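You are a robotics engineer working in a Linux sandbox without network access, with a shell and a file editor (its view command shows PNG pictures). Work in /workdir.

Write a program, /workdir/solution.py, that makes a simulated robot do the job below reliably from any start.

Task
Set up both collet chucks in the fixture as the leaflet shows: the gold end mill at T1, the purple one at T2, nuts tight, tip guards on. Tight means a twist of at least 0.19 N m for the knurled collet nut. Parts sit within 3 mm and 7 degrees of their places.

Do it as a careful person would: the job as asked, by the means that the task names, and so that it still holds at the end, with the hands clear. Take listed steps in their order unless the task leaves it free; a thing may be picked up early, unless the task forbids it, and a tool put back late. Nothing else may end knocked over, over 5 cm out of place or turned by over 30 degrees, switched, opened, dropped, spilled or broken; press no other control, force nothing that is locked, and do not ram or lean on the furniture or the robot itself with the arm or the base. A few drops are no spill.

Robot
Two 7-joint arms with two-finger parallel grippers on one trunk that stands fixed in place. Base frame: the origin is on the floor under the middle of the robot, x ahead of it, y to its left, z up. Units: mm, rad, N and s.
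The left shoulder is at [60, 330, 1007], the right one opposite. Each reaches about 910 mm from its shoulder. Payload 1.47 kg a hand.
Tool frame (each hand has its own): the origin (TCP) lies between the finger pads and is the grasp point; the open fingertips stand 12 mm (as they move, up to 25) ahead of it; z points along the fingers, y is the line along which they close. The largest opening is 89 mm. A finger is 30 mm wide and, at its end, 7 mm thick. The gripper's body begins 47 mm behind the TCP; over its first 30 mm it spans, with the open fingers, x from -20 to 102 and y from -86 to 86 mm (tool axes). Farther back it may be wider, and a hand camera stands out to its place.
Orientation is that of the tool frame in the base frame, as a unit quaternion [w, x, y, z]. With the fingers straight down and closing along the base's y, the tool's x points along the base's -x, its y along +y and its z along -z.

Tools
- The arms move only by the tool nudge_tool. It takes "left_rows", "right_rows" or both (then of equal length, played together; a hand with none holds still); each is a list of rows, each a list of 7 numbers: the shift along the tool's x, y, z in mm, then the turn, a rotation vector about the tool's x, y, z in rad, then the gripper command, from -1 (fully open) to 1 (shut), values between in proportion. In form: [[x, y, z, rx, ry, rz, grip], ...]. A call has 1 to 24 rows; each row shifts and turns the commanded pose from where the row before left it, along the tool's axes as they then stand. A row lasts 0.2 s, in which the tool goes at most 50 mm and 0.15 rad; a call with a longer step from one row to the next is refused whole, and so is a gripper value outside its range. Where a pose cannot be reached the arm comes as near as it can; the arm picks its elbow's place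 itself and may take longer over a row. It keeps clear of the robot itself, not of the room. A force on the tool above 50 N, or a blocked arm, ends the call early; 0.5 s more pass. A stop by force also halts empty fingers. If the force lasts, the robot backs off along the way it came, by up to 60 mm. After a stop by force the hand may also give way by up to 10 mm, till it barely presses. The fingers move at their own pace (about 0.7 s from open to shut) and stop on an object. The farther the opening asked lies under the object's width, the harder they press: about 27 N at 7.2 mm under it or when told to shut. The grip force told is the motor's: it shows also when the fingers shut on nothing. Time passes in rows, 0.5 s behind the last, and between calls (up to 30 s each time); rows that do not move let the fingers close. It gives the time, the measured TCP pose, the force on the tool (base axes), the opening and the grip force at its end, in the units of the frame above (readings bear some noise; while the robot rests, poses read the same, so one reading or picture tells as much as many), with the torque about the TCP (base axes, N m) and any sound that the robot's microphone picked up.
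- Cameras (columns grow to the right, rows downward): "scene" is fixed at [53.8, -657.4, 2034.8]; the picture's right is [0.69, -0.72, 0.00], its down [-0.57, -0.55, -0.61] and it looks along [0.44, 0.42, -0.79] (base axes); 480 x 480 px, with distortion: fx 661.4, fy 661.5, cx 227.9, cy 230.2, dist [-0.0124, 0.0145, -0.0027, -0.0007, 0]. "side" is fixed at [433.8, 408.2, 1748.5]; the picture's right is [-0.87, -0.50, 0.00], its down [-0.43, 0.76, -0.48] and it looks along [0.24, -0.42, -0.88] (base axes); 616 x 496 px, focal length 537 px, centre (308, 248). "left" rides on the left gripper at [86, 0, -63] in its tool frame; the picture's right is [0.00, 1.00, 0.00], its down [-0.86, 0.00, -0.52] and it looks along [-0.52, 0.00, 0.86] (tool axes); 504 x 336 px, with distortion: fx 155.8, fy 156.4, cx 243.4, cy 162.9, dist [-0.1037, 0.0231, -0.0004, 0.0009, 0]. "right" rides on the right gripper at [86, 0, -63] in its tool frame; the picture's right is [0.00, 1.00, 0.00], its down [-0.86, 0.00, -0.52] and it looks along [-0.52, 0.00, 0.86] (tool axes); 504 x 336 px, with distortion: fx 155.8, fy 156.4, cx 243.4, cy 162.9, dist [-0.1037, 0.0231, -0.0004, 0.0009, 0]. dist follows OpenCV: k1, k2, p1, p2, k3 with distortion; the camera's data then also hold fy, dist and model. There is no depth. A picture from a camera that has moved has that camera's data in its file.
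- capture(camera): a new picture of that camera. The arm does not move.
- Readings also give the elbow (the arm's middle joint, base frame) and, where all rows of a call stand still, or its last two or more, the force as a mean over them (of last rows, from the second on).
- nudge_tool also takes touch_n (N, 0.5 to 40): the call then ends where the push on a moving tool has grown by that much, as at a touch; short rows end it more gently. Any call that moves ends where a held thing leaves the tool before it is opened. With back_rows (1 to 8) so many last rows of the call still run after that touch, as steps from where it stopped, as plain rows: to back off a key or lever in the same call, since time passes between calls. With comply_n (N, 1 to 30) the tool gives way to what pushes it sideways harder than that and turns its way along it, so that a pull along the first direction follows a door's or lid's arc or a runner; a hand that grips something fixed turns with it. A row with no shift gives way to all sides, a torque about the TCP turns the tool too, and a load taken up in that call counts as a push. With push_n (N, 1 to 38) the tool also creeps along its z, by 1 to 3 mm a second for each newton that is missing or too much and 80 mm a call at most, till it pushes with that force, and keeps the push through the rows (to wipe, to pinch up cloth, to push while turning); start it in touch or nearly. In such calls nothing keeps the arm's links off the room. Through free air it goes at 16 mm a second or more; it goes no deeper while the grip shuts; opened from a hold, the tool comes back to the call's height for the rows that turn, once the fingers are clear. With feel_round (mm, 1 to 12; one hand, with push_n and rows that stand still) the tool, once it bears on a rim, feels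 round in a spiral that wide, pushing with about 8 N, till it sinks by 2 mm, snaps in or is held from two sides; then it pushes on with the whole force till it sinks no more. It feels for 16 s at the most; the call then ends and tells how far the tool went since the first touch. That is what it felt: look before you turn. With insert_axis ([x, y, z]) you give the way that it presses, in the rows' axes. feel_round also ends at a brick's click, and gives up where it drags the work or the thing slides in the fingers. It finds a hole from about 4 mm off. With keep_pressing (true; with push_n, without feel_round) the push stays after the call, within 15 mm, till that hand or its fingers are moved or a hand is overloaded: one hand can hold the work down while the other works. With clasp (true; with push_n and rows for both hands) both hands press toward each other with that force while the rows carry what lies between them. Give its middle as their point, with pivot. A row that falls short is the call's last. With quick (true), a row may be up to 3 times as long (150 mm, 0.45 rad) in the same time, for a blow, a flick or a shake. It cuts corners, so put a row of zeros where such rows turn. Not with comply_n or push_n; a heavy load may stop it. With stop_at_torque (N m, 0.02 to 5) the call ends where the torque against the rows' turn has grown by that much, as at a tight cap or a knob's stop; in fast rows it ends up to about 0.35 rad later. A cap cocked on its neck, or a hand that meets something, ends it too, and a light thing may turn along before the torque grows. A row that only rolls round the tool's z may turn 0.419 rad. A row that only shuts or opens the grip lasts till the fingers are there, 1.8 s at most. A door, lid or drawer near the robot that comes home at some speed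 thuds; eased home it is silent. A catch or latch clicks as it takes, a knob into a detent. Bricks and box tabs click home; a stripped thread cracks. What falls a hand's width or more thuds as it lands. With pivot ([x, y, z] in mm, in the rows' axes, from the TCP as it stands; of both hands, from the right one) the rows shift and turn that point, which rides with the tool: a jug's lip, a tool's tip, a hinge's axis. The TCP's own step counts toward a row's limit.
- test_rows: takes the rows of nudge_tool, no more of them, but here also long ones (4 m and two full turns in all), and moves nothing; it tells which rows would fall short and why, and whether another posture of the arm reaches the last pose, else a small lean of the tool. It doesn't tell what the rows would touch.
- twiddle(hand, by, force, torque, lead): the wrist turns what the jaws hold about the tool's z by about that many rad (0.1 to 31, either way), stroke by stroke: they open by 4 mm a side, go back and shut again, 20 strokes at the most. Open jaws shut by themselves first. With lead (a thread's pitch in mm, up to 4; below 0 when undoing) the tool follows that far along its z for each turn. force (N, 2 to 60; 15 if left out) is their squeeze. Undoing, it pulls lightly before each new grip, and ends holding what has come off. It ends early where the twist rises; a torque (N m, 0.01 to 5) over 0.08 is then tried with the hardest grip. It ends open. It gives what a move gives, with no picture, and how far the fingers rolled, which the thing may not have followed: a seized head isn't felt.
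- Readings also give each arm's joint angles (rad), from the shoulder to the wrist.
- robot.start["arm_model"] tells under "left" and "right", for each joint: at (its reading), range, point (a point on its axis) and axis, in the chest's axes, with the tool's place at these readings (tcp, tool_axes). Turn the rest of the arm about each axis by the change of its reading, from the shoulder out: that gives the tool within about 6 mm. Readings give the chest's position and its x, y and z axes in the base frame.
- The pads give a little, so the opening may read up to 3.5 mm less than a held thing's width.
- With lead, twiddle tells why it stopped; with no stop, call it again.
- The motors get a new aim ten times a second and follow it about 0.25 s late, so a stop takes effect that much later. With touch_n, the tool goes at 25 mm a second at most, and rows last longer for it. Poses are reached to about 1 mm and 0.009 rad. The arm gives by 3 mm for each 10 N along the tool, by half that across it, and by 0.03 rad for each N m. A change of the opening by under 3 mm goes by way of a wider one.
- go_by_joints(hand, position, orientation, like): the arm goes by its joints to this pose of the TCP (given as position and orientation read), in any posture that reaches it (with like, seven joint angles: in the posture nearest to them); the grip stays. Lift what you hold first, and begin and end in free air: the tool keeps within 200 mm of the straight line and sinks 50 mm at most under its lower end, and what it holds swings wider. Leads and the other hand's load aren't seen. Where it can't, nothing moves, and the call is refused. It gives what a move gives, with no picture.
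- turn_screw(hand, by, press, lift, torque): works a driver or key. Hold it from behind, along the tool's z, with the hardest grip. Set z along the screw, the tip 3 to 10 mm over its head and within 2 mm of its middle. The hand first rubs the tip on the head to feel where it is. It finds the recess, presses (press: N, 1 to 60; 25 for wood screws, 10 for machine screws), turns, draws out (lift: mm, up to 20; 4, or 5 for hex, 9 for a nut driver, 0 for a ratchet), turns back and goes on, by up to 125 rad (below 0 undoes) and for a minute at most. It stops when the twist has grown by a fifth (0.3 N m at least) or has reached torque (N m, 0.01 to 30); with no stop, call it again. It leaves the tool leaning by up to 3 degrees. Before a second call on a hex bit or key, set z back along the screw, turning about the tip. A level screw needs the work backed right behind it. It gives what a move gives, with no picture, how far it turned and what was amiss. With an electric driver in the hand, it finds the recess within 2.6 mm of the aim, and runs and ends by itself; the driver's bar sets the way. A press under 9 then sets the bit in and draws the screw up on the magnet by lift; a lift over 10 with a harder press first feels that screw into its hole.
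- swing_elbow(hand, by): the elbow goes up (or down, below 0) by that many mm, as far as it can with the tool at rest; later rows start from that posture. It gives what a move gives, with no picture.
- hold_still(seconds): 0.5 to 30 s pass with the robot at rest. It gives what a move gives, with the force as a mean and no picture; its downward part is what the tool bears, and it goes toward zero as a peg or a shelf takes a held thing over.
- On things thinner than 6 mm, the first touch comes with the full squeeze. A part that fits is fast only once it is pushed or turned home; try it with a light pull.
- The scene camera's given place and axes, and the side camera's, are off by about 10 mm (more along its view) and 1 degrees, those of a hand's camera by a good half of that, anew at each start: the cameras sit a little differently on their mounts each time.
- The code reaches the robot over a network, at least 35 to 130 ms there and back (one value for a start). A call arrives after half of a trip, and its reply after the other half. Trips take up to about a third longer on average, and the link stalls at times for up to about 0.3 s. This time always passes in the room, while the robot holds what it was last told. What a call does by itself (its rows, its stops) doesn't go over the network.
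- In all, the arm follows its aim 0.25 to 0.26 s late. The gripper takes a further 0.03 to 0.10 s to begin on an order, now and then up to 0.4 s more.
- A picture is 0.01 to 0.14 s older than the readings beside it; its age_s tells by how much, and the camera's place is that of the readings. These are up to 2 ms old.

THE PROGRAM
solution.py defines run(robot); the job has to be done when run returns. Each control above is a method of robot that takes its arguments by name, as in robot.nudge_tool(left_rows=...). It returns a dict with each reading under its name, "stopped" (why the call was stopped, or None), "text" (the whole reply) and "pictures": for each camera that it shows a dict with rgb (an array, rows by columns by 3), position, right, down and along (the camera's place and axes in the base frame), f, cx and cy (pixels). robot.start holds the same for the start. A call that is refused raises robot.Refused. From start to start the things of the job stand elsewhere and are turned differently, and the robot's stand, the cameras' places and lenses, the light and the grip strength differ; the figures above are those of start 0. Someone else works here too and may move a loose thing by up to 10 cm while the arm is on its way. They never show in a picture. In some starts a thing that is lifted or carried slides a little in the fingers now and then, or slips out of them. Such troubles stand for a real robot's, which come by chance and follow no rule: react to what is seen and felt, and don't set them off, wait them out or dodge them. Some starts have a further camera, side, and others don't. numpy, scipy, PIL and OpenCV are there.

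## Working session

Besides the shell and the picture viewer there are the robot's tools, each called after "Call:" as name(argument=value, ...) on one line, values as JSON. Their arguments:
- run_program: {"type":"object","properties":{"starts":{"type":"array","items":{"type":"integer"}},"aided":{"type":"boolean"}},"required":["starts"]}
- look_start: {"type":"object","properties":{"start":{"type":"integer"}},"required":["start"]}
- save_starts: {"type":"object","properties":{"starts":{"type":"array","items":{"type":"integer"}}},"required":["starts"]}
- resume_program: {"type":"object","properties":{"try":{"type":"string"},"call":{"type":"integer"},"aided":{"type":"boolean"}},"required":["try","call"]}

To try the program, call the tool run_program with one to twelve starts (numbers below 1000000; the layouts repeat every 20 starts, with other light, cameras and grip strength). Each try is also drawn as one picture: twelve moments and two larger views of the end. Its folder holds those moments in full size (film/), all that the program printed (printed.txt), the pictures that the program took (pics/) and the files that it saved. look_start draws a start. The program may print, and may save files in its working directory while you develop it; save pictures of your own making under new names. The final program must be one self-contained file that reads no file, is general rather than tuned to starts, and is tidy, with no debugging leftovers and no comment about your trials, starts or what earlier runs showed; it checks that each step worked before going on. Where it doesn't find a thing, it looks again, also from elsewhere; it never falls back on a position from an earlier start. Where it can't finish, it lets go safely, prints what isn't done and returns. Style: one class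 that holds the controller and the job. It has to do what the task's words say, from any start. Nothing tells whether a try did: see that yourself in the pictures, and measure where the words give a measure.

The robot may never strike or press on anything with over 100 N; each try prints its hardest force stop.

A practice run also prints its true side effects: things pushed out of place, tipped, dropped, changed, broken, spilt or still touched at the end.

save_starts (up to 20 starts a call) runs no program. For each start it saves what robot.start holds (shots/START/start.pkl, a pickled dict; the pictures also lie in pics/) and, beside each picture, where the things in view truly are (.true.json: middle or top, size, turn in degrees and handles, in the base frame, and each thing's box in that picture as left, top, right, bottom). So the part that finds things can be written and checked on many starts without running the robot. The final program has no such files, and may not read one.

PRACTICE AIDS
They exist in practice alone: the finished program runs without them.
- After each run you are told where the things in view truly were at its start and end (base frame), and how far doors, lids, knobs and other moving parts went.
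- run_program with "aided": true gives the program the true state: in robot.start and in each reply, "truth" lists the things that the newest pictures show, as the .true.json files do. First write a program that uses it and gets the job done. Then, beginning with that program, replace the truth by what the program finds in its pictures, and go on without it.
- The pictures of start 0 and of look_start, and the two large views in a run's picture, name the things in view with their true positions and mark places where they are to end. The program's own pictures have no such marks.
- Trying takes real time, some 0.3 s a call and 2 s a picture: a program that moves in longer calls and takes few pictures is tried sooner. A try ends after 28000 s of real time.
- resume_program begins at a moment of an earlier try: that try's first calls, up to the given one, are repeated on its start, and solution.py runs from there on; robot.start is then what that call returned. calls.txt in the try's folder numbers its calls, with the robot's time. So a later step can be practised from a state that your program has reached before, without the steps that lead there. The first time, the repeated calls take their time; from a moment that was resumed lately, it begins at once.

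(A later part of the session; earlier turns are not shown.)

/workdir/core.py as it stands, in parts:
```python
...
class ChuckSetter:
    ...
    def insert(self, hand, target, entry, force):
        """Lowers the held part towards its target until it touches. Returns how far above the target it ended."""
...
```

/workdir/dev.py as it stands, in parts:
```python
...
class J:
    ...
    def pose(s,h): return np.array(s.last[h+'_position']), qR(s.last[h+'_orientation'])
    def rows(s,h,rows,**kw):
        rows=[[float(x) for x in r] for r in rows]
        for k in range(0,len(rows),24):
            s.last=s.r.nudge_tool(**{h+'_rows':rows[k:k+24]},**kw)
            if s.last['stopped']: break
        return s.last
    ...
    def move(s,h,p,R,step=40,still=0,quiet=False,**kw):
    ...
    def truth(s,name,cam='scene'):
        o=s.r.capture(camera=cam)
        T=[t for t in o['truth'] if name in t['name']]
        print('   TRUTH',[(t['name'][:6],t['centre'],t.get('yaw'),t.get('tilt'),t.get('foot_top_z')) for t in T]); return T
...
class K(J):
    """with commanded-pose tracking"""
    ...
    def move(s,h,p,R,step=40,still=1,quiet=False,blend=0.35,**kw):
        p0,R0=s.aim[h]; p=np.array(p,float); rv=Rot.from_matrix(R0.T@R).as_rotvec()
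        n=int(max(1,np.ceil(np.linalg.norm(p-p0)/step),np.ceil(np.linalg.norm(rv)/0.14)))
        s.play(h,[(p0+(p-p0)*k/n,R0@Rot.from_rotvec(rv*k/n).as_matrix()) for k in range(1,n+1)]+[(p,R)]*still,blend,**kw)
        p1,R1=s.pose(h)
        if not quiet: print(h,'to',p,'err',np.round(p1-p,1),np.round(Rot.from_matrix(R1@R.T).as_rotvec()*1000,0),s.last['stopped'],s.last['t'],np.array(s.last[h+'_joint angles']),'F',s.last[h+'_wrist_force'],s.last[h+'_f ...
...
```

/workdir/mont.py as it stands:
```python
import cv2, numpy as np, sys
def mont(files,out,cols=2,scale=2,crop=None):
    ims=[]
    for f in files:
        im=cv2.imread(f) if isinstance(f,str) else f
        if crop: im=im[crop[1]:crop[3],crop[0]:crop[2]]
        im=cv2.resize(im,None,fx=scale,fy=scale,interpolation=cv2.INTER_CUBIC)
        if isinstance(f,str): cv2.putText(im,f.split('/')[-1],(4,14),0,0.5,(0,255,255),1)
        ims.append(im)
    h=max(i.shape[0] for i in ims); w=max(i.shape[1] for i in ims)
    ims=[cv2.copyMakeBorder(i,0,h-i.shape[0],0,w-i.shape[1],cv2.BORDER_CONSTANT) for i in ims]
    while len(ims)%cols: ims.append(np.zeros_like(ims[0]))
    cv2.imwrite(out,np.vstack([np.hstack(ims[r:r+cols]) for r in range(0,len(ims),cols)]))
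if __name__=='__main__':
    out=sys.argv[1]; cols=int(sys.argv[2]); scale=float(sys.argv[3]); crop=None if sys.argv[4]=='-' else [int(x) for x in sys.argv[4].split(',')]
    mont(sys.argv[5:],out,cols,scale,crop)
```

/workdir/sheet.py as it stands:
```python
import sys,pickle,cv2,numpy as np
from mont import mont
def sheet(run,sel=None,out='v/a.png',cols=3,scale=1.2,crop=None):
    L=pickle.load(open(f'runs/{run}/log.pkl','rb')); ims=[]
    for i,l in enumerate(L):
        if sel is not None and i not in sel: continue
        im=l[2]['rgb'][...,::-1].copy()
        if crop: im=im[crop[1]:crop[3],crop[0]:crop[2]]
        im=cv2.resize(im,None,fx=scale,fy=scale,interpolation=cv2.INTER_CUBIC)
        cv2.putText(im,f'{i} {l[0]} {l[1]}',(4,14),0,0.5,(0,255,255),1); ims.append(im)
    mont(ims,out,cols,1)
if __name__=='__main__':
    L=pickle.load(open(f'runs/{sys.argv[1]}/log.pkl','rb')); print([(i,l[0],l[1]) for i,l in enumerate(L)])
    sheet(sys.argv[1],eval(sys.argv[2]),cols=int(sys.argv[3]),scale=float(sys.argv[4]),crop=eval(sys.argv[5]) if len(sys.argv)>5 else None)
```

Call:
run_program(starts=[0,2,4,5,6,7,8,9,10,11,12,13], aided=true)

```text
start 0: the program ran to its end; ended at 143 s after 122 calls; force stops 0; side effects: cc collet is still touched; picture: runs/013_start0/film.png
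truly, at the start (base frame, mm): collet chuck middle [738.0, 304.0, 807.0], turned -31.0 degrees; yellow ringed collet middle [518.0, -161.0, 758.0], turned 101.0 degrees; gold coated end mill middle [781.0, -280.0, 779.0], turned 64.0 degrees; yellow tip guard middle [635.0, -163.0, 752.0], turned 75.0 degrees; collet chuck middle [732.0, 214.0, 807.0], turned 11.0 degrees; blue ringed collet middle [649.0, -376.0, 758.0], turned 120.0 degrees; purple coated end mill middle [756.0, -331.0, 782.0], turned 104.0 degrees; blue tip guard middle [576.0, -360.0, 752.0], turned 78.0 degrees; knurled collet nut middle [583.0, 102.0, 751.0], turned 82.0 degrees; knurled collet nut middle [575.0, 280.0, 751.0], turned 75.0 degrees; chuck stand middle [735.0, 259.0, 777.0], turned -93.0 degrees
truly, at the end (base frame, mm): collet chuck middle [724.0, 5.0, 817.0], turned -89.0 degrees; yellow ringed collet middle [724.0, 5.0, 868.0], turned 105.0 degrees; gold coated end mill middle [781.0, -280.0, 779.0], turned 64.0 degrees; yellow tip guard middle [635.0, -163.0, 752.0], turned 75.0 degrees; collet chuck middle [723.0, -115.0, 817.0], turned -89.0 degrees; blue ringed collet middle [723.0, -115.0, 890.0], turned 142.0 degrees; purple coated end mill middle [756.0, -331.0, 782.0], turned 104.0 degrees; blue tip guard middle [576.0, -360.0, 752.0], turned 78.0 degrees; knurled collet nut middle [583.0, 102.0, 751.0], turned 82.0 degrees; knurled collet nut middle [575.0, 280.0, 751.0], turned 75.0 degrees; end mill stand middle [769.0, -305.0, 755.0], turned -116.0 degrees; collet chuck leaflet middle [1003.0, -36.0, 873.0], turned -92.0 degrees; chuck stand middle [735.0, 259.0, 777.0], turned -93.0 degrees

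start 2: the program ran to its end; ended at 126 s after 101 calls; force stops 0; side effects: cc chuck is still touched; cc collet is still touched; picture: runs/013_start2/film.png
truly, at the start (base frame, mm): collet chuck middle [676.0, 313.0, 807.0], turned -41.0 degrees; yellow ringed collet middle [623.0, -201.0, 758.0], turned 98.0 degrees; gold coated end mill middle [710.0, -264.0, 779.0], turned 91.0 degrees; yellow tip guard middle [572.0, -297.0, 752.0], turned 100.0 degrees; collet chuck middle [656.0, 226.0, 807.0], turned 1.0 degrees; blue ringed collet middle [636.0, -255.0, 758.0], turned 114.0 degrees; purple coated end mill middle [711.0, -320.0, 782.0], turned 131.0 degrees; blue tip guard middle [546.0, -389.0, 752.0], turned 63.0 degrees; knurled collet nut middle [626.0, 42.0, 751.0], turned 111.0 degrees; knurled collet nut middle [564.0, 253.0, 751.0], turned 91.0 degrees; red tape gun middle [717.0, 774.0, 769.0], turned 10.0 degrees; end mill stand middle [711.0, -292.0, 755.0], turned -89.0 degrees; brown carton right bottom flap middle [583.0, 1005.0, 745.0], turned to -0.0 degrees (shut 90.0, open 0.0)
truly, at the end (base frame, mm): collet chuck middle [612.0, 63.0, 762.0], turned 10.0 degrees; yellow ringed collet middle [623.0, -201.0, 758.0], turned 98.0 degrees; gold coated end mill middle [710.0, -264.0, 779.0], turned 91.0 degrees; yellow tip guard middle [572.0, -297.0, 752.0], turned 100.0 degrees; collet chuck middle [723.0, -114.0, 817.0], turned -91.0 degrees; blue ringed collet middle [724.0, -114.0, 874.0], turned 123.0 degrees; purple coated end mill middle [711.0, -320.0, 782.0], turned 131.0 degrees; blue tip guard middle [546.0, -389.0, 752.0], turned 63.0 degrees; knurled collet nut middle [559.0, 55.0, 751.0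], turned 117.0 degrees; knurled collet nut middle [564.0, 253.0, 751.0], turned 91.0 degrees; end mill stand middle [711.0, -292.0, 755.0], turned -89.0 degrees; collet chuck leaflet middle [966.0, 38.0, 873.0], turned -83.0 degrees; chuck stand middle [666.0, 269.0, 777.0], turned -103.0 degrees
truly, parts that move: brown carton right bottom flap turns from 90 (shut) to 0 (open) degrees: -0 at the start, -0 to -0 on the way, -0 at the end

start 4: the program ran to its end; ended at 132 s after 105 calls; force stops 0; side effects: cc collet is still touched; picture: runs/013_start4/film.png
truly, at the start (base frame, mm): collet chuck middle [650.0, 251.0, 807.0], turned -19.0 degrees; yellow ringed collet middle [653.0, -303.0, 758.0], turned 107.0 degrees; gold coated end mill middle [740.0, -349.0, 779.0], turned 112.0 degrees; yellow tip guard middle [587.0, -200.0, 752.0], turned 72.0 degrees; collet chuck middle [664.0, 162.0, 807.0], turned 23.0 degrees; blue ringed collet middle [655.0, -365.0, 758.0], turned 101.0 degrees; purple coated end mill middle [761.0, -401.0, 782.0], turned 152.0 degrees; blue tip guard middle [673.0, -237.0, 752.0], turned 117.0 degrees; knurled collet nut middle [525.0, 108.0, 751.0], turned 85.0 degrees; knurled collet nut middle [547.0, 281.0, 751.0], turned 66.0 degrees
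truly, at the end (base frame, mm): collet chuck middle [723.0, 5.0, 817.0], turned -90.0 degrees; yellow ringed collet middle [724.0, 5.0, 890.0], turned 117.0 degrees; gold coated end mill middle [740.0, -349.0, 779.0], turned 112.0 degrees; yellow tip guard middle [587.0, -200.0, 752.0], turned 72.0 degrees; collet chuck middle [723.0, -115.0, 817.0], turned 91.0 degrees; blue ringed collet middle [655.0, -365.0, 758.0], turned 101.0 degrees; purple coated end mill middle [761.0, -401.0, 782.0], turned 152.0 degrees; blue tip guard middle [673.0, -237.0, 752.0], turned 117.0 degrees; knurled collet nut middle [525.0, 108.0, 751.0], turned 85.0 degrees; knurled collet nut middle [547.0, 281.0, 751.0], turned 66.0 degrees; chuck stand middle [657.0, 206.0, 777.0], turned -81.0 degrees; collet chuck leaflet middle [994.0, 19.0, 873.0], turned -82.0 degrees; end mill stand middle [750.0, -375.0, 755.0], turned -68.0 degrees

start 5: the program ran to its end; ended at 128 s after 99 calls; force stops 0; side effects: cc collet is still touched; picture: runs/013_start5/film.png
truly, at the start (base frame, mm): collet chuck middle [685.0, 248.0, 807.0], turned -4.0 degrees; yellow ringed collet middle [633.0, -184.0, 758.0], turned 64.0 degrees; gold coated end mill middle [753.0, -279.0, 779.0], turned 69.0 degrees; yellow tip guard middle [579.0, -305.0, 752.0], turned 71.0 degrees; collet chuck middle [722.0, 165.0, 807.0], turned 38.0 degrees; blue ringed collet middle [722.0, -407.0, 758.0], turned 83.0 degrees; purple coated end mill middle [733.0, -331.0, 782.0], turned 109.0 degrees; blue tip guard middle [526.0, -326.0, 752.0], turned 73.0 degrees; knurled collet nut middle [542.0, 47.0, 751.0], turned 94.0 degrees; knurled collet nut middle [542.0, 285.0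, 751.0], turned 121.0 degrees
truly, at the end (base frame, mm): collet chuck middle [723.0, 6.0, 817.0], turned -91.0 degrees; yellow ringed collet middle [724.0, 6.0, 892.0], turned 75.0 degrees; gold coated end mill middle [753.0, -279.0, 779.0], turned 69.0 degrees; yellow tip guard middle [579.0, -305.0, 752.0], turned 71.0 degrees; collet chuck middle [724.0, -115.0, 817.0], turned 89.0 degrees; blue ringed collet middle [722.0, -407.0, 758.0], turned 83.0 degrees; purple coated end mill middle [733.0, -331.0, 782.0], turned 109.0 degrees; blue tip guard middle [526.0, -326.0, 752.0], turned 73.0 degrees; knurled collet nut middle [542.0, 47.0, 751.0], turned 94.0 degrees; knurled collet nut middle [542.0, 285.0, 751.0], turned 121.0 degrees; collet chuck leaflet middle [928.0, 27.0, 873.0], turned -88.0 degrees; chuck stand middle [703.0, 206.0, 777.0], turned -66.0 degrees; end mill stand middle [743.0, -305.0, 755.0], turned -111.0 degrees

start 6: the program ran to its end; ended at 103 s after 75 calls; force stops 0; side effects: cc chuck is still touched; picture: runs/013_start6/film.png
truly, at the start (base frame, mm): collet chuck middle [680.0, 240.0, 807.0], turned -18.0 degrees; yellow ringed collet middle [592.0, -176.0, 758.0], turned 104.0 degrees; gold coated end mill middle [721.0, -279.0, 779.0], turned 126.0 degrees; yellow tip guard middle [620.0, -313.0, 752.0], turned 128.0 degrees; collet chuck middle [695.0, 151.0, 807.0], turned 24.0 degrees; blue ringed collet middle [701.0, -409.0, 758.0], turned 85.0 degrees; purple coated end mill middle [754.0, -324.0, 782.0], turned 166.0 degrees; blue tip guard middle [585.0, -410.0, 752.0], turned 81.0 degrees; knurled collet nut middle [551.0, 39.0, 751.0], turned 94.0 degrees; knurled collet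 nut middle [571.0, 308.0, 751.0], turned 99.0 degrees; chuck stand middle [687.0, 195.0, 777.0], turned -80.0 degrees
truly, at the end (base frame, mm): collet chuck middle [723.0, 7.0, 824.0], turned -95.0 degrees; yellow ringed collet middle [592.0, -176.0, 758.0], turned 104.0 degrees; gold coated end mill middle [721.0, -279.0, 779.0], turned 126.0 degrees; yellow tip guard middle [620.0, -313.0, 752.0], turned 128.0 degrees; collet chuck middle [724.0, -115.0, 817.0], turned 90.0 degrees; blue ringed collet middle [701.0, -409.0, 758.0], turned 85.0 degrees; purple coated end mill middle [754.0, -324.0, 782.0], turned 166.0 degrees; blue tip guard middle [585.0, -410.0, 752.0], turned 81.0 degrees; knurled collet nut middle [551.0, 39.0, 751.0], turned 94.0 degrees; knurled collet nut middle [571.0, 308.0, 751.0], turned 99.0 degrees; chuck stand middle [687.0, 195.0, 777.0], turned -80.0 degrees; collet chuck leaflet middle [953.0, -109.0, 873.0], turned -104.0 degrees; end mill stand middle [738.0, -301.0, 755.0], turned -54.0 degrees

start 7: the program ran to its end; ended at 127 s after 99 calls; force stops 0; side effects: cc collet is still touched; picture: runs/013_start7/film.png
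truly, at the start (base frame, mm): collet chuck middle [687.0, 274.0, 807.0], turned -10.0 degrees; yellow ringed collet middle [607.0, -204.0, 758.0], turned 55.0 degrees; gold coated end mill middle [768.0, -345.0, 779.0], turned 67.0 degrees; yellow tip guard middle [606.0, -312.0, 752.0], turned 95.0 degrees; collet chuck middle [715.0, 189.0, 807.0], turned 32.0 degrees; blue ringed collet middle [658.0, -338.0, 758.0], turned 98.0 degrees; purple coated end mill middle [746.0, -396.0, 782.0], turned 107.0 degrees; blue tip guard middle [569.0, -376.0, 752.0], turned 112.0 degrees; knurled collet nut middle [540.0, 42.0, 751.0], turned 103.0 degrees; knurled collet nut middle [580.0, 278.0, 751.0], turned 108.0 degrees
truly, at the end (base frame, mm): collet chuck middle [723.0, 5.0, 817.0], turned -90.0 degrees; yellow ringed collet middle [724.0, 5.0, 892.0], turned 69.0 degrees; gold coated end mill middle [768.0, -345.0, 779.0], turned 67.0 degrees; yellow tip guard middle [606.0, -312.0, 752.0], turned 95.0 degrees; collet chuck middle [723.0, -114.0, 817.0], turned 90.0 degrees; blue ringed collet middle [658.0, -338.0, 758.0], turned 98.0 degrees; purple coated end mill middle [746.0, -396.0, 782.0], turned 107.0 degrees; blue tip guard middle [569.0, -376.0, 752.0], turned 112.0 degrees; knurled collet nut middle [540.0, 42.0, 751.0], turned 103.0 degrees; knurled collet nut middle [580.0, 278.0, 751.0], turned 108.0 degrees; collet chuck leaflet middle [927.0, -75.0, 873.0], turned -93.0 degrees; chuck stand middle [701.0, 231.0, 777.0], turned -72.0 degrees; end mill stand middle [757.0, -370.0, 755.0], turned -113.0 degrees

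start 8: the program ran to its end; ended at 147 s after 122 calls; force stops 0; side effects: cc collet is still touched; picture: runs/013_start8/film.png
truly, at the start (base frame, mm): collet chuck middle [698.0, 234.0, 807.0], turned -11.0 degrees; yellow ringed collet middle [584.0, -164.0, 758.0], turned 88.0 degrees; gold coated end mill middle [770.0, -310.0, 779.0], turned 72.0 degrees; yellow tip guard middle [622.0, -254.0, 752.0], turned 108.0 degrees; collet chuck middle [724.0, 147.0, 807.0], turned 31.0 degrees; blue ringed collet middle [682.0, -386.0, 758.0], turned 116.0 degrees; purple coated end mill middle [753.0, -363.0, 782.0], turned 112.0 degrees; blue tip guard middle [520.0, -327.0, 752.0], turned 123.0 degrees; knurled collet nut middle [544.0, 166.0, 751.0], turned 124.0 degrees; knurled collet nut middle [545.0, 269.0, 751.0], turned 68.0 degrees; chuck stand middle [711.0, 190.0, 777.0], turned -73.0 degrees
truly, at the end (base frame, mm): collet chuck middle [724.0, 5.0, 817.0], turned -90.0 degrees; yellow ringed collet middle [724.0, 5.0, 868.0], turned 101.0 degrees; gold coated end mill middle [770.0, -310.0, 779.0], turned 72.0 degrees; yellow tip guard middle [622.0, -254.0, 752.0], turned 108.0 degrees; collet chuck middle [723.0, -114.0, 817.0], turned 89.0 degrees; blue ringed collet middle [724.0, -114.0, 892.0], turned 140.0 degrees; purple coated end mill middle [753.0, -363.0, 782.0], turned 112.0 degrees; blue tip guard middle [520.0, -327.0, 752.0], turned 123.0 degrees; knurled collet nut middle [544.0, 166.0, 751.0], turned 124.0 degrees; knurled collet nut middle [545.0, 269.0, 751.0], turned 68.0 degrees; collet chuck leaflet middle [943.0, -13.0, 873.0], turned -103.0 degrees; end mill stand middle [762.0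, -336.0, 755.0], turned -108.0 degrees; chuck stand middle [711.0, 190.0, 777.0], turned -73.0 degrees

start 9: the program ran to its end; ended at 146 s after 124 calls; force stops 0; side effects: cc collet is still touched; picture: runs/013_start9/film.png
truly, at the start (base frame, mm): collet chuck middle [699.0, 231.0, 807.0], turned -47.0 degrees; yellow ringed collet middle [579.0, -213.0, 758.0], turned 109.0 degrees; gold coated end mill middle [749.0, -298.0, 779.0], turned 120.0 degrees; yellow tip guard middle [653.0, -288.0, 752.0], turned 72.0 degrees; collet chuck middle [671.0, 146.0, 807.0], turned -5.0 degrees; blue ringed collet middle [707.0, -412.0, 758.0], turned 94.0 degrees; purple coated end mill middle [777.0, -347.0, 782.0], turned 160.0 degrees; blue tip guard middle [621.0, -236.0, 752.0], turned 95.0 degrees; knurled collet nut middle [573.0, 176.0, 751.0], turned 91.0 degrees; knurled collet nut middle [536.0, 276.0, 751.0], turned 95.0 degrees; chuck stand middle [685.0, 189.0, 777.0], turned -109.0 degrees
truly, at the end (base frame, mm): collet chuck middle [723.0, 5.0, 817.0], turned -89.0 degrees; yellow ringed collet middle [724.0, 5.0, 868.0], turned 156.0 degrees; gold coated end mill middle [749.0, -298.0, 779.0], turned 120.0 degrees; yellow tip guard middle [653.0, -288.0, 752.0], turned 72.0 degrees; collet chuck middle [723.0, -115.0, 817.0], turned -89.0 degrees; blue ringed collet middle [724.0, -114.0, 891.0], turned 122.0 degrees; purple coated end mill middle [777.0, -347.0, 782.0], turned 160.0 degrees; blue tip guard middle [621.0, -236.0, 752.0], turned 95.0 degrees; knurled collet nut middle [573.0, 176.0, 751.0], turned 91.0 degrees; knurled collet nut middle [536.0, 276.0, 751.0], turned 95.0 degrees;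 end mill stand middle [763.0, -323.0, 755.0], turned -60.0 degrees; collet chuck leaflet middle [974.0, 28.0, 873.0], turned -87.0 degrees; chuck stand middle [685.0, 189.0, 777.0], turned -109.0 degrees

start 10: the program ran to its end; ended at 332 s after 272 calls; force stops 0; side effects: none; picture: runs/013_start10/film.png
truly, at the start (base frame, mm): collet chuck middle [674.0, 300.0, 807.0], turned 0.0 degrees; yellow ringed collet middle [640.0, -202.0, 758.0], turned 75.0 degrees; gold coated end mill middle [734.0, -326.0, 779.0], turned 112.0 degrees; yellow tip guard middle [538.0, -319.0, 752.0], turned 98.0 degrees; collet chuck middle [716.0, 220.0, 807.0], turned 42.0 degrees; blue ringed collet middle [639.0, -405.0, 758.0], turned 61.0 degrees; purple coated end mill middle [755.0, -378.0, 782.0], turned 152.0 degrees; blue tip guard middle [517.0, -251.0, 752.0], turned 100.0 degrees; knurled collet nut middle [577.0, 98.0, 751.0], turned 122.0 degrees; knurled collet nut middle [577.0, 203.0, 751.0], turned 67.0 degrees; chuck stand middle [695.0, 260.0, 777.0], turned -62.0 degrees
truly, at the end (base frame, mm): collet chuck middle [723.0, 5.0, 817.0], turned -91.0 degrees; yellow ringed collet middle [722.0, 5.0, 868.0], turned 90.0 degrees; gold coated end mill middle [723.0, 5.0, 883.0], turned 129.0 degrees; yellow tip guard middle [723.0, 5.0, 906.0], turned 124.0 degrees; collet chuck middle [724.0, -115.0, 817.0], turned 90.0 degrees; blue ringed collet middle [724.0, -115.0, 868.0], turned 90.0 degrees; purple coated end mill middle [724.0, -116.0, 886.0], turned 174.0 degrees; blue tip guard middle [725.0, -116.0, 913.0], turned 109.0 degrees; knurled collet nut middle [724.0, -115.0, 881.0], turned 100.0 degrees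; knurled collet nut middle [723.0, 5.0, 881.0], turned 55.0 degrees; chuck stand middle [695.0, 260.0, 777.0], turned -62.0 degrees; end mill stand middle [744.0, -352.0, 755.0], turned -68.0 degrees

start 11: the program ran to its end; ended at 122 s after 99 calls; force stops 0; side effects: cc collet is still touched; picture: runs/013_start11/film.png
truly, at the start (base frame, mm): collet chuck middle [704.0, 236.0, 807.0], turned -16.0 degrees; yellow ringed collet middle [687.0, -223.0, 758.0], turned 93.0 degrees; gold coated end mill middle [701.0, -343.0, 779.0], turned 92.0 degrees; yellow tip guard middle [579.0, -338.0, 752.0], turned 124.0 degrees; collet chuck middle [722.0, 147.0, 807.0], turned 26.0 degrees; blue ringed collet middle [607.0, -245.0, 758.0], turned 123.0 degrees; purple coated end mill middle [702.0, -399.0, 782.0], turned 132.0 degrees; blue tip guard middle [534.0, -398.0, 752.0], turned 96.0 degrees; knurled collet nut middle [539.0, 74.0, 751.0], turned 70.0 degrees; knurled collet nut middle [591.0, 310.0, 751.0], turned 62.0 degrees; end mill stand middle [701.0, -371.0, 755.0], turned -88.0 degrees
truly, at the end (base frame, mm): collet chuck middle [724.0, 5.0, 817.0], turned -91.0 degrees; yellow ringed collet middle [724.0, 5.0, 890.0], turned 109.0 degrees; gold coated end mill middle [701.0, -343.0, 779.0], turned 92.0 degrees; yellow tip guard middle [579.0, -338.0, 752.0], turned 124.0 degrees; collet chuck middle [724.0, -115.0, 817.0], turned 90.0 degrees; blue ringed collet middle [607.0, -245.0, 758.0], turned 123.0 degrees; purple coated end mill middle [702.0, -399.0, 782.0], turned 132.0 degrees; blue tip guard middle [534.0, -398.0, 752.0], turned 96.0 degrees; knurled collet nut middle [539.0, 74.0, 751.0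], turned 70.0 degrees; knurled collet nut middle [591.0, 310.0, 751.0], turned 62.0 degrees; collet chuck leaflet middle [927.0, -60.0, 873.0], turned -84.0 degrees; chuck stand middle [713.0, 191.0, 777.0], turned -78.0 degrees; end mill stand middle [701.0, -371.0, 755.0], turned -88.0 degrees

start 12: the program ran to its end; ended at 127 s after 99 calls; force stops 0; side effects: cc collet is still touched; picture: runs/013_start12/film.png
truly, at the start (base frame, mm): collet chuck middle [683.0, 281.0, 807.0], turned -5.0 degrees; yellow ringed collet middle [545.0, -166.0, 758.0], turned 75.0 degrees; gold coated end mill middle [750.0, -254.0, 779.0], turned 122.0 degrees; yellow tip guard middle [590.0, -239.0, 752.0], turned 90.0 degrees; collet chuck middle [718.0, 199.0, 807.0], turned 37.0 degrees; blue ringed collet middle [645.0, -247.0, 758.0], turned 65.0 degrees; purple coated end mill middle [780.0, -302.0, 782.0], turned 162.0 degrees; blue tip guard middle [580.0, -374.0, 752.0], turned 98.0 degrees; knurled collet nut middle [581.0, 192.0, 751.0], turned 92.0 degrees; knurled collet nut middle [533.0, 124.0, 751.0], turned 105.0 degrees
truly, at the end (base frame, mm): collet chuck middle [722.0, 6.0, 822.0], turned -94.0 degrees; yellow ringed collet middle [725.0, 4.0, 900.0], turned 82.0 degrees; gold coated end mill middle [750.0, -254.0, 779.0], turned 122.0 degrees; yellow tip guard middle [590.0, -239.0, 752.0], turned 90.0 degrees; collet chuck middle [723.0, -114.0, 817.0], turned 89.0 degrees; blue ringed collet middle [645.0, -247.0, 758.0], turned 65.0 degrees; purple coated end mill middle [780.0, -302.0, 782.0], turned 162.0 degrees; blue tip guard middle [580.0, -374.0, 752.0], turned 98.0 degrees; knurled collet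 nut middle [581.0, 192.0, 751.0], turned 92.0 degrees; knurled collet nut middle [533.0, 124.0, 751.0], turned 105.0 degrees; chuck stand middle [701.0, 240.0, 777.0], turned -67.0 degrees; collet chuck leaflet middle [977.0, -130.0, 873.0], turned -93.0 degrees; end mill stand middle [765.0, -278.0, 755.0], turned -58.0 degrees

start 13: the program ran to its end; ended at 180 s after 147 calls; force stops 0; side effects: cc mill is still touched; picture: runs/013_start13/film.png
truly, at the start (base frame, mm): collet chuck middle [689.0, 226.0, 807.0], turned -44.0 degrees; yellow ringed collet middle [661.0, -195.0, 758.0], turned 126.0 degrees; gold coated end mill middle [742.0, -283.0, 779.0], turned 65.0 degrees; yellow tip guard middle [601.0, -341.0, 752.0], turned 56.0 degrees; collet chuck middle [663.0, 140.0, 807.0], turned -2.0 degrees; blue ringed collet middle [719.0, -220.0, 758.0], turned 92.0 degrees; purple coated end mill middle [718.0, -334.0, 782.0], turned 105.0 degrees; blue tip guard middle [640.0, -336.0, 752.0], turned 63.0 degrees; knurled collet nut middle [546.0, 152.0, 751.0], turned 91.0 degrees; knurled collet nut middle [552.0, 285.0, 751.0], turned 110.0 degrees; chuck stand middle [676.0, 183.0, 777.0], turned -106.0 degrees
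truly, at the end (base frame, mm): collet chuck middle [724.0, 5.0, 817.0], turned -90.0 degrees; yellow ringed collet middle [724.0, 6.0, 868.0], turned 135.0 degrees; gold coated end mill middle [725.0, 6.0, 917.0], turned 108.0 degrees; yellow tip guard middle [601.0, -341.0, 752.0], turned 56.0 degrees; collet chuck middle [724.0, -115.0, 817.0], turned -90.0 degrees; blue ringed collet middle [724.0, -115.0, 868.0], turned 21.0 degrees; purple coated end mill middle [718.0, -334.0, 782.0], turned 105.0 degrees; blue tip guard middle [640.0, -336.0, 752.0], turned 63.0 degrees; knurled collet nut middle [546.0, 152.0, 751.0], turned 91.0 degrees; knurled collet nut middle [552.0, 285.0, 751.0], turned 110.0 degrees; chuck stand middle [676.0, 183.0, 777.0], turned -106.0 degrees; collet chuck leaflet middle [985.0, -172.0, 873.0], turned -92.0 degrees; end mill stand middle [730.0, -309.0, 755.0], turned -115.0 degrees
```

```bash
cd /workdir; for d in runs/013_*; do echo "== $d"; grep -h "SLID\|SETBACK\|CHANGED\|GIVE\|Error\|Setback" $d/dev.txt | cut -c1-170; done
```

```text
== runs/013_start0
  hold over chuck err [ 1.5 -0.1 -1.8] tool [-0.2 -1.2  2.1] tilt 1 yaw -4 gap 33.5 SLID
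  hold in chuck err [-0.5 -0.7 -0.4] tool [-0.1  0.8  0.5] tilt 2 yaw -5 gap 33.5 SLID
  hold lifted chuck err [ 0.7 -0.5 -0.3] tool [0.3 0.7 0.5] tilt 2 yaw 2 gap 33.6 SLID
  hold over chuck err [ 0.8 -1.6 -0.6] tool [1.3 0.7 1.2] tilt 2 yaw 2 gap 33.6 SLID
  hold in chuck err [-1.   1.3 -0.2] tool [-1.5 -0.3 -0.5] tilt 2 yaw 2 gap 33.6 SLID
  SETBACK the blue collet stopped 22.0 mm high 143.4 [(array([ 719.8, -115.9,  917. ]), 25.7)] []
    raise Setback('the %s stopped %.1f mm high' % (kind.name, height))
core.Setback: the blue collet stopped 22.0 mm high
== runs/013_start10
== runs/013_start11
  SETBACK the yellow collet stopped 22.8 mm high 121.5 [(array([720.1,   3.5, 917.8]), 25.4)] []
    raise Setback('the %s stopped %.1f mm high' % (kind.name, height))
core.Setback: the yellow collet stopped 22.8 mm high
== runs/013_start12
  hold lifted chuck err [ 0.7  1.4 -1.2] tool [ 0.8 -0.7  1.7] tilt 2 yaw -3 gap 33.6 SLID
  hold over chuck err [-0.4  0.3 -0. ] tool [-0.5  0.1 -0.2] tilt 2 yaw -3 gap 33.6 SLID
  hold in chuck err [ 0.4 -0.   0.5] tool [ 0.4 -0.3 -0.3] tilt 3 yaw -4 gap 33.6 SLID
  SETBACK the yellow collet stopped 32.4 mm high 127.4 [(array([724.1,   4. , 926.1]), 25.5)] []
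    raise Setback('the %s stopped %.1f mm high' % (kind.name, height))
core.Setback: the yellow collet stopped 32.4 mm high
== runs/013_start13
  hold lifted chuck err [1.  0.9 0.2] tool [1.2 0.4 0.4] tilt 2 yaw 0 gap 34.2 SLID
  hold over chuck err [-0.2 -0.1 -0.8] tool [-0.4  0.2  0.7] tilt 2 yaw -1 gap 34.2 SLID
  SETBACK the gold end mill stopped 34.3 mm high 180.2 [(array([720.4,   3.9, 957.6]), 10.0)] []
    raise Setback('the %s stopped %.1f mm high' % (kind.name, height))
core.Setback: the gold end mill stopped 34.3 mm high
== runs/013_start2
  hold over chuck err [-0.3  1.5 -4.4] tool [-3.6 -0.7  2.8] tilt 1 yaw -1 gap 34.0 SLID
  hold lifted chuck err [ 0.8 -0.1 -1. ] tool [0.3 0.2 1.2] tilt 2 yaw 2 gap 33.6 SLID
  SETBACK stopped in row 13 (left hand): the held thing left the tool; the commanded pose is now the measured one 90.5 [(array([717.7,   8.4, 968.8]), 0.3)] ['heard: thud
  CHANGED chuck [677. 313. 748.] -> [556.4  53.2 744.8] 10.0 73 92.0
  CHANGED nut [626.  42. 740.] -> [559.  55. 740.] 117.0 0 92.0
  GIVE UP chuck lying/missing [array([556.4,  53.2, 744.8])]
  CHANGED blue collet [ 636. -255.  740.] -> [ 571. -243.  740.] 117.0 0 103.0
  SETBACK the blue collet was moved 103.0 [] []
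  CHANGED blue collet [ 571. -243.  740.] -> [ 540. -238.  740.] 116.0 0 106.5
  SETBACK the blue collet was moved 106.5 [] []
  hold over blue collet err [-0.7 -0.5 -3.3] tool [-2.1  0.2  2.7] tilt 1 yaw 0 gap 24.7 SLID
  SETBACK the blue collet stopped 5.9 mm high 126.3 [(array([ 721.2, -115. ,  904.9]), 24.7)] []
    raise Setback('the %s stopped %.1f mm high' % (kind.name, height))
core.Setback: the blue collet stopped 5.9 mm high
== runs/013_start4
  hold in chuck err [-1.7  0.4 -0. ] tool [-1.4  0.1 -1. ] tilt 4 yaw -1 gap 34.6 SLID
  hold lifted chuck err [ 2.6  0.6 -0.7] tool [2.1 0.5 1.7] tilt 3 yaw -3 gap 33.4 SLID
  hold over chuck err [ 0.4 -0.1  0.1] tool [ 0.4 -0.2  0. ] tilt 3 yaw -3 gap 33.4 SLID
  hold in chuck err [-1.8  3.2 -0.3] tool [-3.4 -0.7 -1.2] tilt 2 yaw -3 gap 33.4 SLID
  CHANGED yellow collet [ 653. -303.  740.] -> [ 714. -277.  740.] 95.0 0 109.7
  SETBACK the yellow collet was moved 109.7 [] []
  CHANGED yellow collet [ 714. -277.  740.] -> [ 728. -271.  740.] 95.0 0 113.5
  SETBACK the yellow collet was moved 113.5 [] []
  SETBACK the yellow collet stopped 22.5 mm high 132.2 [(array([719.5,   3.4, 917.4]), 25.4)] []
    raise Setback('the %s stopped %.1f mm high' % (kind.name, height))
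core.Setback: the yellow collet stopped 22.5 mm high
== runs/013_start5
  hold in chuck err [-1.6  0.1  1.3] tool [-0.5  0.2 -2. ] tilt 2 yaw 0 gap 34.2 SLID
  hold lifted chuck err [ 1.5  1.6 -0.4] tool [ 1.8 -0.5  1.2] tilt 4 yaw -1 gap 34.6 SLID
  hold over chuck err [-0.1 -0.5  0.5] tool [ 0.5  0.4 -0.3] tilt 4 yaw -1 gap 34.6 SLID
  hold in chuck err [-1.   1.7 -0.1] tool [-1.8 -0.2 -0.7] tilt 1 yaw -1 gap 34.2 SLID
  SETBACK the yellow collet stopped 23.8 mm high 127.9 [(array([720.7,   4. , 919.4]), 24.6)] []
    raise Setback('the %s stopped %.1f mm high' % (kind.name, height))
core.Setback: the yellow collet stopped 23.8 mm high
== runs/013_start6
  hold lifted chuck err [ 0.1 -0.  -0.3] tool [-0.1  0.   0.3] tilt 2 yaw -2 gap 33.4 SLID
  hold over chuck err [ 0.4  0.2 -0.2] tool [ 0.  -0.4  0.2] tilt 2 yaw -2 gap 33.4 SLID
  SETBACK the chuck stopped 8.4 mm high 103.2 [(array([720.9,   8.8, 883.7]), 33.1)] []
    raise Setback('the %s stopped %.1f mm high' % (kind.name, height))
core.Setback: the chuck stopped 8.4 mm high
== runs/013_start7
  hold lifted chuck err [ 1.5  0.4 -0.1] tool [1.4 0.3 0.7] tilt 2 yaw 0 gap 34.4 SLID
  hold over chuck err [ 0.   0.7 -0.5] tool [-0.7 -0.4  0.3] tilt 2 yaw 0 gap 34.4 SLID
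  hold in chuck err [-0.8  1.8 -0.1] tool [-1.8 -0.4 -0.7] tilt 0 yaw 0 gap 34.4 SLID
  SETBACK the yellow collet stopped 23.4 mm high 126.6 [(array([721.5,   4.3, 919.6]), 24.8)] []
    raise Setback('the %s stopped %.1f mm high' % (kind.name, height))
core.Setback: the yellow collet stopped 23.4 mm high
== runs/013_start8
  hold lifted chuck err [ 0.9  0.3 -0.5] tool [0.7 0.  0.9] tilt 2 yaw 0 gap 34.3 SLID
  hold over chuck err [ 0.9 -0.9 -0.6] tool [ 0.8 -0.3  1. ] tilt 2 yaw 0 gap 34.3 SLID
  SETBACK the blue collet stopped 24.0 mm high 147.3 [(array([ 719.6, -115.8,  918.7]), 25.5)] []
    raise Setback('the %s stopped %.1f mm high' % (kind.name, height))
core.Setback: the blue collet stopped 24.0 mm high
== runs/013_start9
  hold lifted chuck err [ 1.1 -0.2 -7.7] tool [-2.1  0.2  7.5] tilt 1 yaw 3 gap 33.1 SLID
  hold over chuck err [ 0.2  1.  -0.2] tool [-0.6 -0.9 -0. ] tilt 2 yaw 3 gap 33.1 SLID
  hold in chuck err [-0.8  1.   0.5] tool [-1.  -0.1 -0.9] tilt 2 yaw 3 gap 33.1 SLID
  hold lifted blue collet err [-0.  -0.3 -1.6] tool [-0.7  0.3  1.5] tilt 2 yaw 3 gap 24.6 SLID
  SETBACK the blue collet stopped 22.7 mm high 146.2 [(array([ 720.1, -115.5,  920.1]), 24.6)] []
    raise Setback('the %s stopped %.1f mm high' % (kind.name, height))
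core.Setback: the blue collet stopped 22.7 mm high
```

```bash
cd /workdir
grep -h "entry\|inserted" runs/013_start7/dev.txt runs/013_start13/dev.txt runs/013_start4/dev.txt | cut -c1-150; tail -2 runs/013_start7/calls.txt | cut -c1-200
cat > solution.py <<'E'
import sys; sys.path.insert(0,'/workdir')
from dev import *
def run(robot):
    j=K(robot); h='right'; j.grip[h]=1
    p0,R=j.aim[h]; ax=(R.T@[0,0,-1]).tolist()
    for off,mode in (((0,0),'feel'),((2.5,0),'feel'),((0,-3),'feel'),((0,0),'push'),((1.5,0),'push'),((0,0),'comply'),((1.5,0),'comply'),((-2,2),'feel')):
        j.move(h,np.r_[j.aim[h][0][:2],p0[2]+12],R,quiet=True); j.move(h,p0+[*off,8],R,quiet=True); j.move(h,p0+[*off,4],R,quiet=True)
        print(mode,off)
        if mode=='feel':
            j.rows(h,[[0]*6+[1]]*2,feel_round=4,push_n=10,insert_axis=ax); j.aim[h]=j.pose(h)
        elif mode=='push': j.move(h,p0+[*off,-22],R,step=2,still=0,quiet=True,blend=0,touch_n=14)
        else: j.move(h,p0+[*off,-22],R,step=2,still=0,quiet=True,blend=0,touch_n=14,comply_n=1.5)
        p,R1=j.pose(h); print('  ',p-p0,Rot.from_matrix(R1@R.T).as_rotvec()*1000,j.last['t'],[l[:200] for l in j.last['text'].split('\n') if not l.startswith(('t:','left_','right_','chest','left joints','right joints','stops so'))]); j.truth('yellow ringed',h)
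E
```

```text
   entry [-0.3  0.1 76.5] F [-0.5 -0.6 -5.3] 61.9
   inserted stopped in row 10 (left hand): the force on the tool changed  [ 1.5 -0.   0.4] F [ 3.1 -1.9 -4.2] 70.2
   entry [ 0.1  1.6 77.2] F [-0.1  0.8 -5.5] 91.7
   inserted stopped in row 10 (left hand): the force on the tool changed  [ 0.7 -0.8  7.1] F [ 1.5 -2.1 -2.1] 99.6
   entry [-0.1  0.6 29.5] F [ 0.4 -0.1 -0.6] 125.2
   inserted stopped in row 4 (right hand): the force on the tool changed  [ 0.1  0.4 23.4] F [-0.8  0.6 -0.1] 126.6
   entry [ 0.1  0.6 77.2] F [ 0.4 -0.3 -5.7] 61.8
   inserted stopped in row 11 (right hand): the force on the tool changed [ 1.4 -0.8  0.9] F [-1.9  0.1 -3.3] 70.1
   entry [ 0.8 -0.4 77.3] F [ 0.   0.5 -5.8] 95.0
   inserted stopped in row 11 (left hand): the force on the tool changed  [0.2 0.2 0.5] F [-1.3 -0.5 -3. ] 103.5
   entry [ 0.5 -0.1 29.2] F [-0.1  1.3 -0.8] 130.2
   inserted stopped in row 11 (right hand): the force on the tool changed [ 0.4  0.2 10. ] F [-0.4  0.7  0. ] 133.0
   entry [-0.5  0.1 28.9] F [-0.4 -0.6 -1.8] 154.8
   inserted stopped in row 11 (right hand): the force on the tool changed [0.2 0.  9.7] F [-0.2  0.4 -0.3] 157.6
   entry [ 0.5  0.9 38.8] F [ 0.2  0.4 -0.4] 178.7
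   inserted stopped in row 5 (right hand): the force on the tool changed  [ 0.7  0.7 34.3] F [-0.6  0.1  0.4] 180.2
   entry [ 0.6 -0.6 78. ] F [ 0.1  0.2 -6.2] 57.2
   inserted stopped in row 11 (left hand): the force on the tool changed  [ 2.2 -0.6  5. ] F [-1.5  0.2 -2.3] 65.5
   entry [ 0.7  1.3 76.9] F [ 0.4 -1.  -5.9] 87.6
   inserted stopped in row 9 (left hand): the force on the tool changed b [ 1.3 -2.2  4.3] F [ 1.2 -3.8 -1.6] 95.5
   entry [ 0.4 -0.6 28.6] F [-0.4  0.1 -1.3] 130.6
   inserted stopped in row 5 (right hand): the force on the tool changed  [-0.8 -0.1 22.5] F [-0.8 -0.4 -1.2] 132.2
98 125.2 s nudge_tool
99 126.6 s nudge_tool
```

Call:
resume_program(try="runs/013_start7", call=99, aided=true)

```text
start 7: the program ran to its end; ended at 197 s after 41 calls; force stops 0; side effects: cc chuck is still touched; cc collet is still touched; picture: runs/014_start7/film.png
truly, at the start (base frame, mm): collet chuck middle [687.0, 274.0, 807.0], turned -10.0 degrees; yellow ringed collet middle [607.0, -204.0, 758.0], turned 55.0 degrees; gold coated end mill middle [768.0, -345.0, 779.0], turned 67.0 degrees; yellow tip guard middle [606.0, -312.0, 752.0], turned 95.0 degrees; collet chuck middle [715.0, 189.0, 807.0], turned 32.0 degrees; blue ringed collet middle [658.0, -338.0, 758.0], turned 98.0 degrees; purple coated end mill middle [746.0, -396.0, 782.0], turned 107.0 degrees; blue tip guard middle [569.0, -376.0, 752.0], turned 112.0 degrees; knurled collet nut middle [540.0, 42.0, 751.0], turned 103.0 degrees; knurled collet nut middle [580.0, 278.0, 751.0], turned 108.0 degrees
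truly, at the end (base frame, mm): collet chuck middle [723.0, 5.0, 817.0], turned -89.0 degrees; yellow ringed collet middle [722.0, 6.0, 877.0], turned 71.0 degrees; gold coated end mill middle [768.0, -345.0, 779.0], turned 67.0 degrees; yellow tip guard middle [606.0, -312.0, 752.0], turned 95.0 degrees; collet chuck middle [723.0, -114.0, 817.0], turned 90.0 degrees; blue ringed collet middle [658.0, -338.0, 758.0], turned 98.0 degrees; purple coated end mill middle [746.0, -396.0, 782.0], turned 107.0 degrees; blue tip guard middle [569.0, -376.0, 752.0], turned 112.0 degrees; knurled collet nut middle [540.0, 42.0, 751.0], turned 103.0 degrees; knurled collet nut middle [580.0, 278.0, 751.0], turned 108.0 degrees; collet chuck leaflet middle [927.0, -75.0, 873.0], turned -93.0 degrees; chuck stand middle [701.0, 231.0, 777.0], turned -72.0 degrees; end mill stand middle [757.0, -370.0, 755.0], turned -113.0 degrees
feel (0, 0)
   [  0.    0.2 -14.9] [-0.91 -4.66 -0.14] 134.2 ['the right tool went since the first touch: [0.4, 0.0, -14.3]', 'stopped in row 2 (right hand): it sank and bears again, or is held from two sides; the commanded pose is now the measured one']
   TRUTH [('yellow', [724.0, 6.0, 877.0], 70.0, 1, [859.0, 895.0])]
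feel (2.5, 0)
   [  0.1  -0.6 -15.2] [3.51 0.41 3.15] 140.9 ['the right tool went since the first touch: [-2.1, -1.0, -16.2]', 'stopped in row 2 (right hand): it sank and bears again, or is held from two sides; the commanded pose is now the measured one']
   TRUTH [('yellow', [724.0, 5.0, 877.0], 70.0, 1, [859.0, 895.0])]
feel (0, -3)
   [ -0.5   1.1 -15. ] [ -4.28   1.43 -11.07] 162.6 ['the right tool went since the first touch: [0.1, 2.6, 0.1]']
   TRUTH [('yellow', [724.0, 7.0, 877.0], 70.0, 0, [859.0, 895.0])]
push (0, 0)
   [ -0.5   0.3 -15.2] [ 3.3  -3.66 -1.25] 168.9 []
   TRUTH [('yellow', [724.0, 6.0, 877.0], 71.0, 0, [859.0, 895.0])]
push (1.5, 0)
   [  0.4   0.5 -15.1] [-1.96  1.55 -2.21] 175.2 []
   TRUTH [('yellow', [724.0, 6.0, 877.0], 71.0, 0, [859.0, 895.0])]
comply (0, 0)
   [ -0.4   0.3 -15.3] [ 0.85 -1.81 -2.  ] 181.8 []
   TRUTH [('yellow', [724.0, 6.0, 877.0], 71.0, 0, [859.0, 895.0])]
comply (1.5, 0)
   [ -0.5  -0.2 -15.3] [ 2.66 -6.25  4.82] 188.4 []
   TRUTH [('yellow', [724.0, 5.0, 877.0], 71.0, 0, [859.0, 895.0])]
feel (-2, 2)
   [ -2.3   0.2 -15.3] [ -3.42 -17.75  -3.35] 196.8 ['the right tool went since the first touch: [0.7, -2.4, -17.4]', 'stopped in row 2 (right hand): it sank and bears again, or is held from two sides; the commanded pose is now the measured one']
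   TRUTH [('yellow', [722.0, 6.0, 877.0], 71.0, 1, [858.0, 895.0])]
```

```bash
cd /workdir
python3 sheet.py 013_start10 "[0]" 1 1 | cut -c1-3000; python3 - <<'E'
import pickle,cv2,numpy as np
from mont import mont
L=pickle.load(open('runs/013_start10/log.pkl','rb')); ims=[]
for i in range(14,len(L)):
    l=L[i]
    if (i-14)%8 in (2,4,5,7) and any(k in l[0] for k in ('yellow collet','gold','purple','blue guard')) or (i-14)%8 in (2,4,5,7) and 62<=i<70:
        im=cv2.resize(l[2]['rgb'][140:250,185:305,::-1],None,fx=3,fy=3,interpolation=cv2.INTER_CUBIC); cv2.putText(im,f'{i} {l[0]}',(4,14),0,0.5,(0,255,255),1); ims.append(im)
ims=[ims[r*4+c] for c in range(4) for r in range(len(ims)//4)]
mont(ims,'v/a.png',5,1)
E
```

```text
[(0, 'home', 'left'), (1, 'overview', 'left'), (2, 'calib', 'left'), (3, 'calib', 'left'), (4, 'calib', 'left'), (5, 'calib', 'left'), (6, 'calib', 'left'), (7, 'home', 'right'), (8, 'overview', 'right'), (9, 'calib', 'right'), (10, 'calib', 'right'), (11, 'calib', 'right'), (12, 'calib', 'right'), (13, 'calib', 'right'), (14, 'refine chuck', 'left'), (15, 'refine chuck', 'left'), (16, 'refine chuck', 'left'), (17, 'closed chuck', 'left'), (18, 'lifted chuck', 'left'), (19, 'over chuck', 'left'), (20, 'in chuck', 'left'), (21, 'placed chuck', 'left'), (22, 'refine chuck', 'left'), (23, 'refine chuck', 'left'), (24, 'refine chuck', 'left'), (25, 'closed chuck', 'left'), (26, 'lifted chuck', 'left'), (27, 'over chuck', 'left'), (28, 'in chuck', 'left'), (29, 'placed chuck', 'left'), (30, 'refine yellow collet', 'right'), (31, 'refine yellow collet', 'right'), (32, 'refine yellow collet', 'right'), (33, 'closed yellow collet', 'right'), (34, 'lifted yellow collet', 'right'), (35, 'over yellow collet', 'right'), (36, 'in yellow collet', 'right'), (37, 'placed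 yellow collet', 'right'), (38, 'refine blue collet', 'right'), (39, 'refine blue collet', 'right'), (40, 'refine blue collet', 'right'), (41, 'closed blue collet', 'right'), (42, 'lifted blue collet', 'right'), (43, 'over blue collet', 'right'), (44, 'in blue collet', 'right'), (45, 'placed blue collet', 'right'), (46, 'refine gold end mill', 'right'), (47, 'refine gold end mill', 'right'), (48, 'refine gold end mill', 'right'), (49, 'closed gold end mill', 'right'), (50, 'lifted gold end mill', 'right'), (51, 'over gold end mill', 'right'), (52, 'in gold end mill', 'right'), (53, 'placed gold end mill', 'right'), (54, 'refine purple end mill', 'right'), (55, 'refine purple end mill', 'right'), (56, 'refine purple end mill', 'right'), (57, 'closed purple end mill', 'right'), (58, 'lifted purple end mill', 'right'), (59, 'over purple end mill', 'right'), (60, 'in purple end mill', 'right'), (61, 'placed purple end mill', 'right'), (62, 'refine nut', 'right'), (63, 'refine nut', 'right'), (64, 'refine nut', 'right'), (65, 'closed nut', 'right'), (66, 'lifted nut', 'right'), (67, 'over nut', 'right'), (68, 'in nut', 'right'), (69, 'placed nut', 'right'), (70, 'refine nut', 'left'), (71, 'refine nut', 'left'), (72, 'refine nut', 'left'), (73, 'closed nut', 'left'), (74, 'lifted nut', 'left'), (75, 'over nut', 'left'), (76, 'in nut', 'left'), (77, 'placed nut', 'left'), (78, 'refine yellow guard', 'right'), (79, 'refine yellow guard', 'right'), (80, 'refine yellow guard', 'right'), (81, 'closed yellow guard', 'right'), (82, 'lifted yellow guard', 'right'), (83, 'over yellow guard', 'right'), (84, 'in yellow guard', 'right'), (85, 'placed yellow guard', 'right'), (86, 'refine blue guard', 'right'), (87, 'refine blue guard', 'right'), (88, 'refine blue guard', 'right'), (89, 'closed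 blue guard', 'right'), (90, 'lifted blue guard', 'right'), (91, 'over blue guard', 'right'), (92, 'in blue guard', 'right
```

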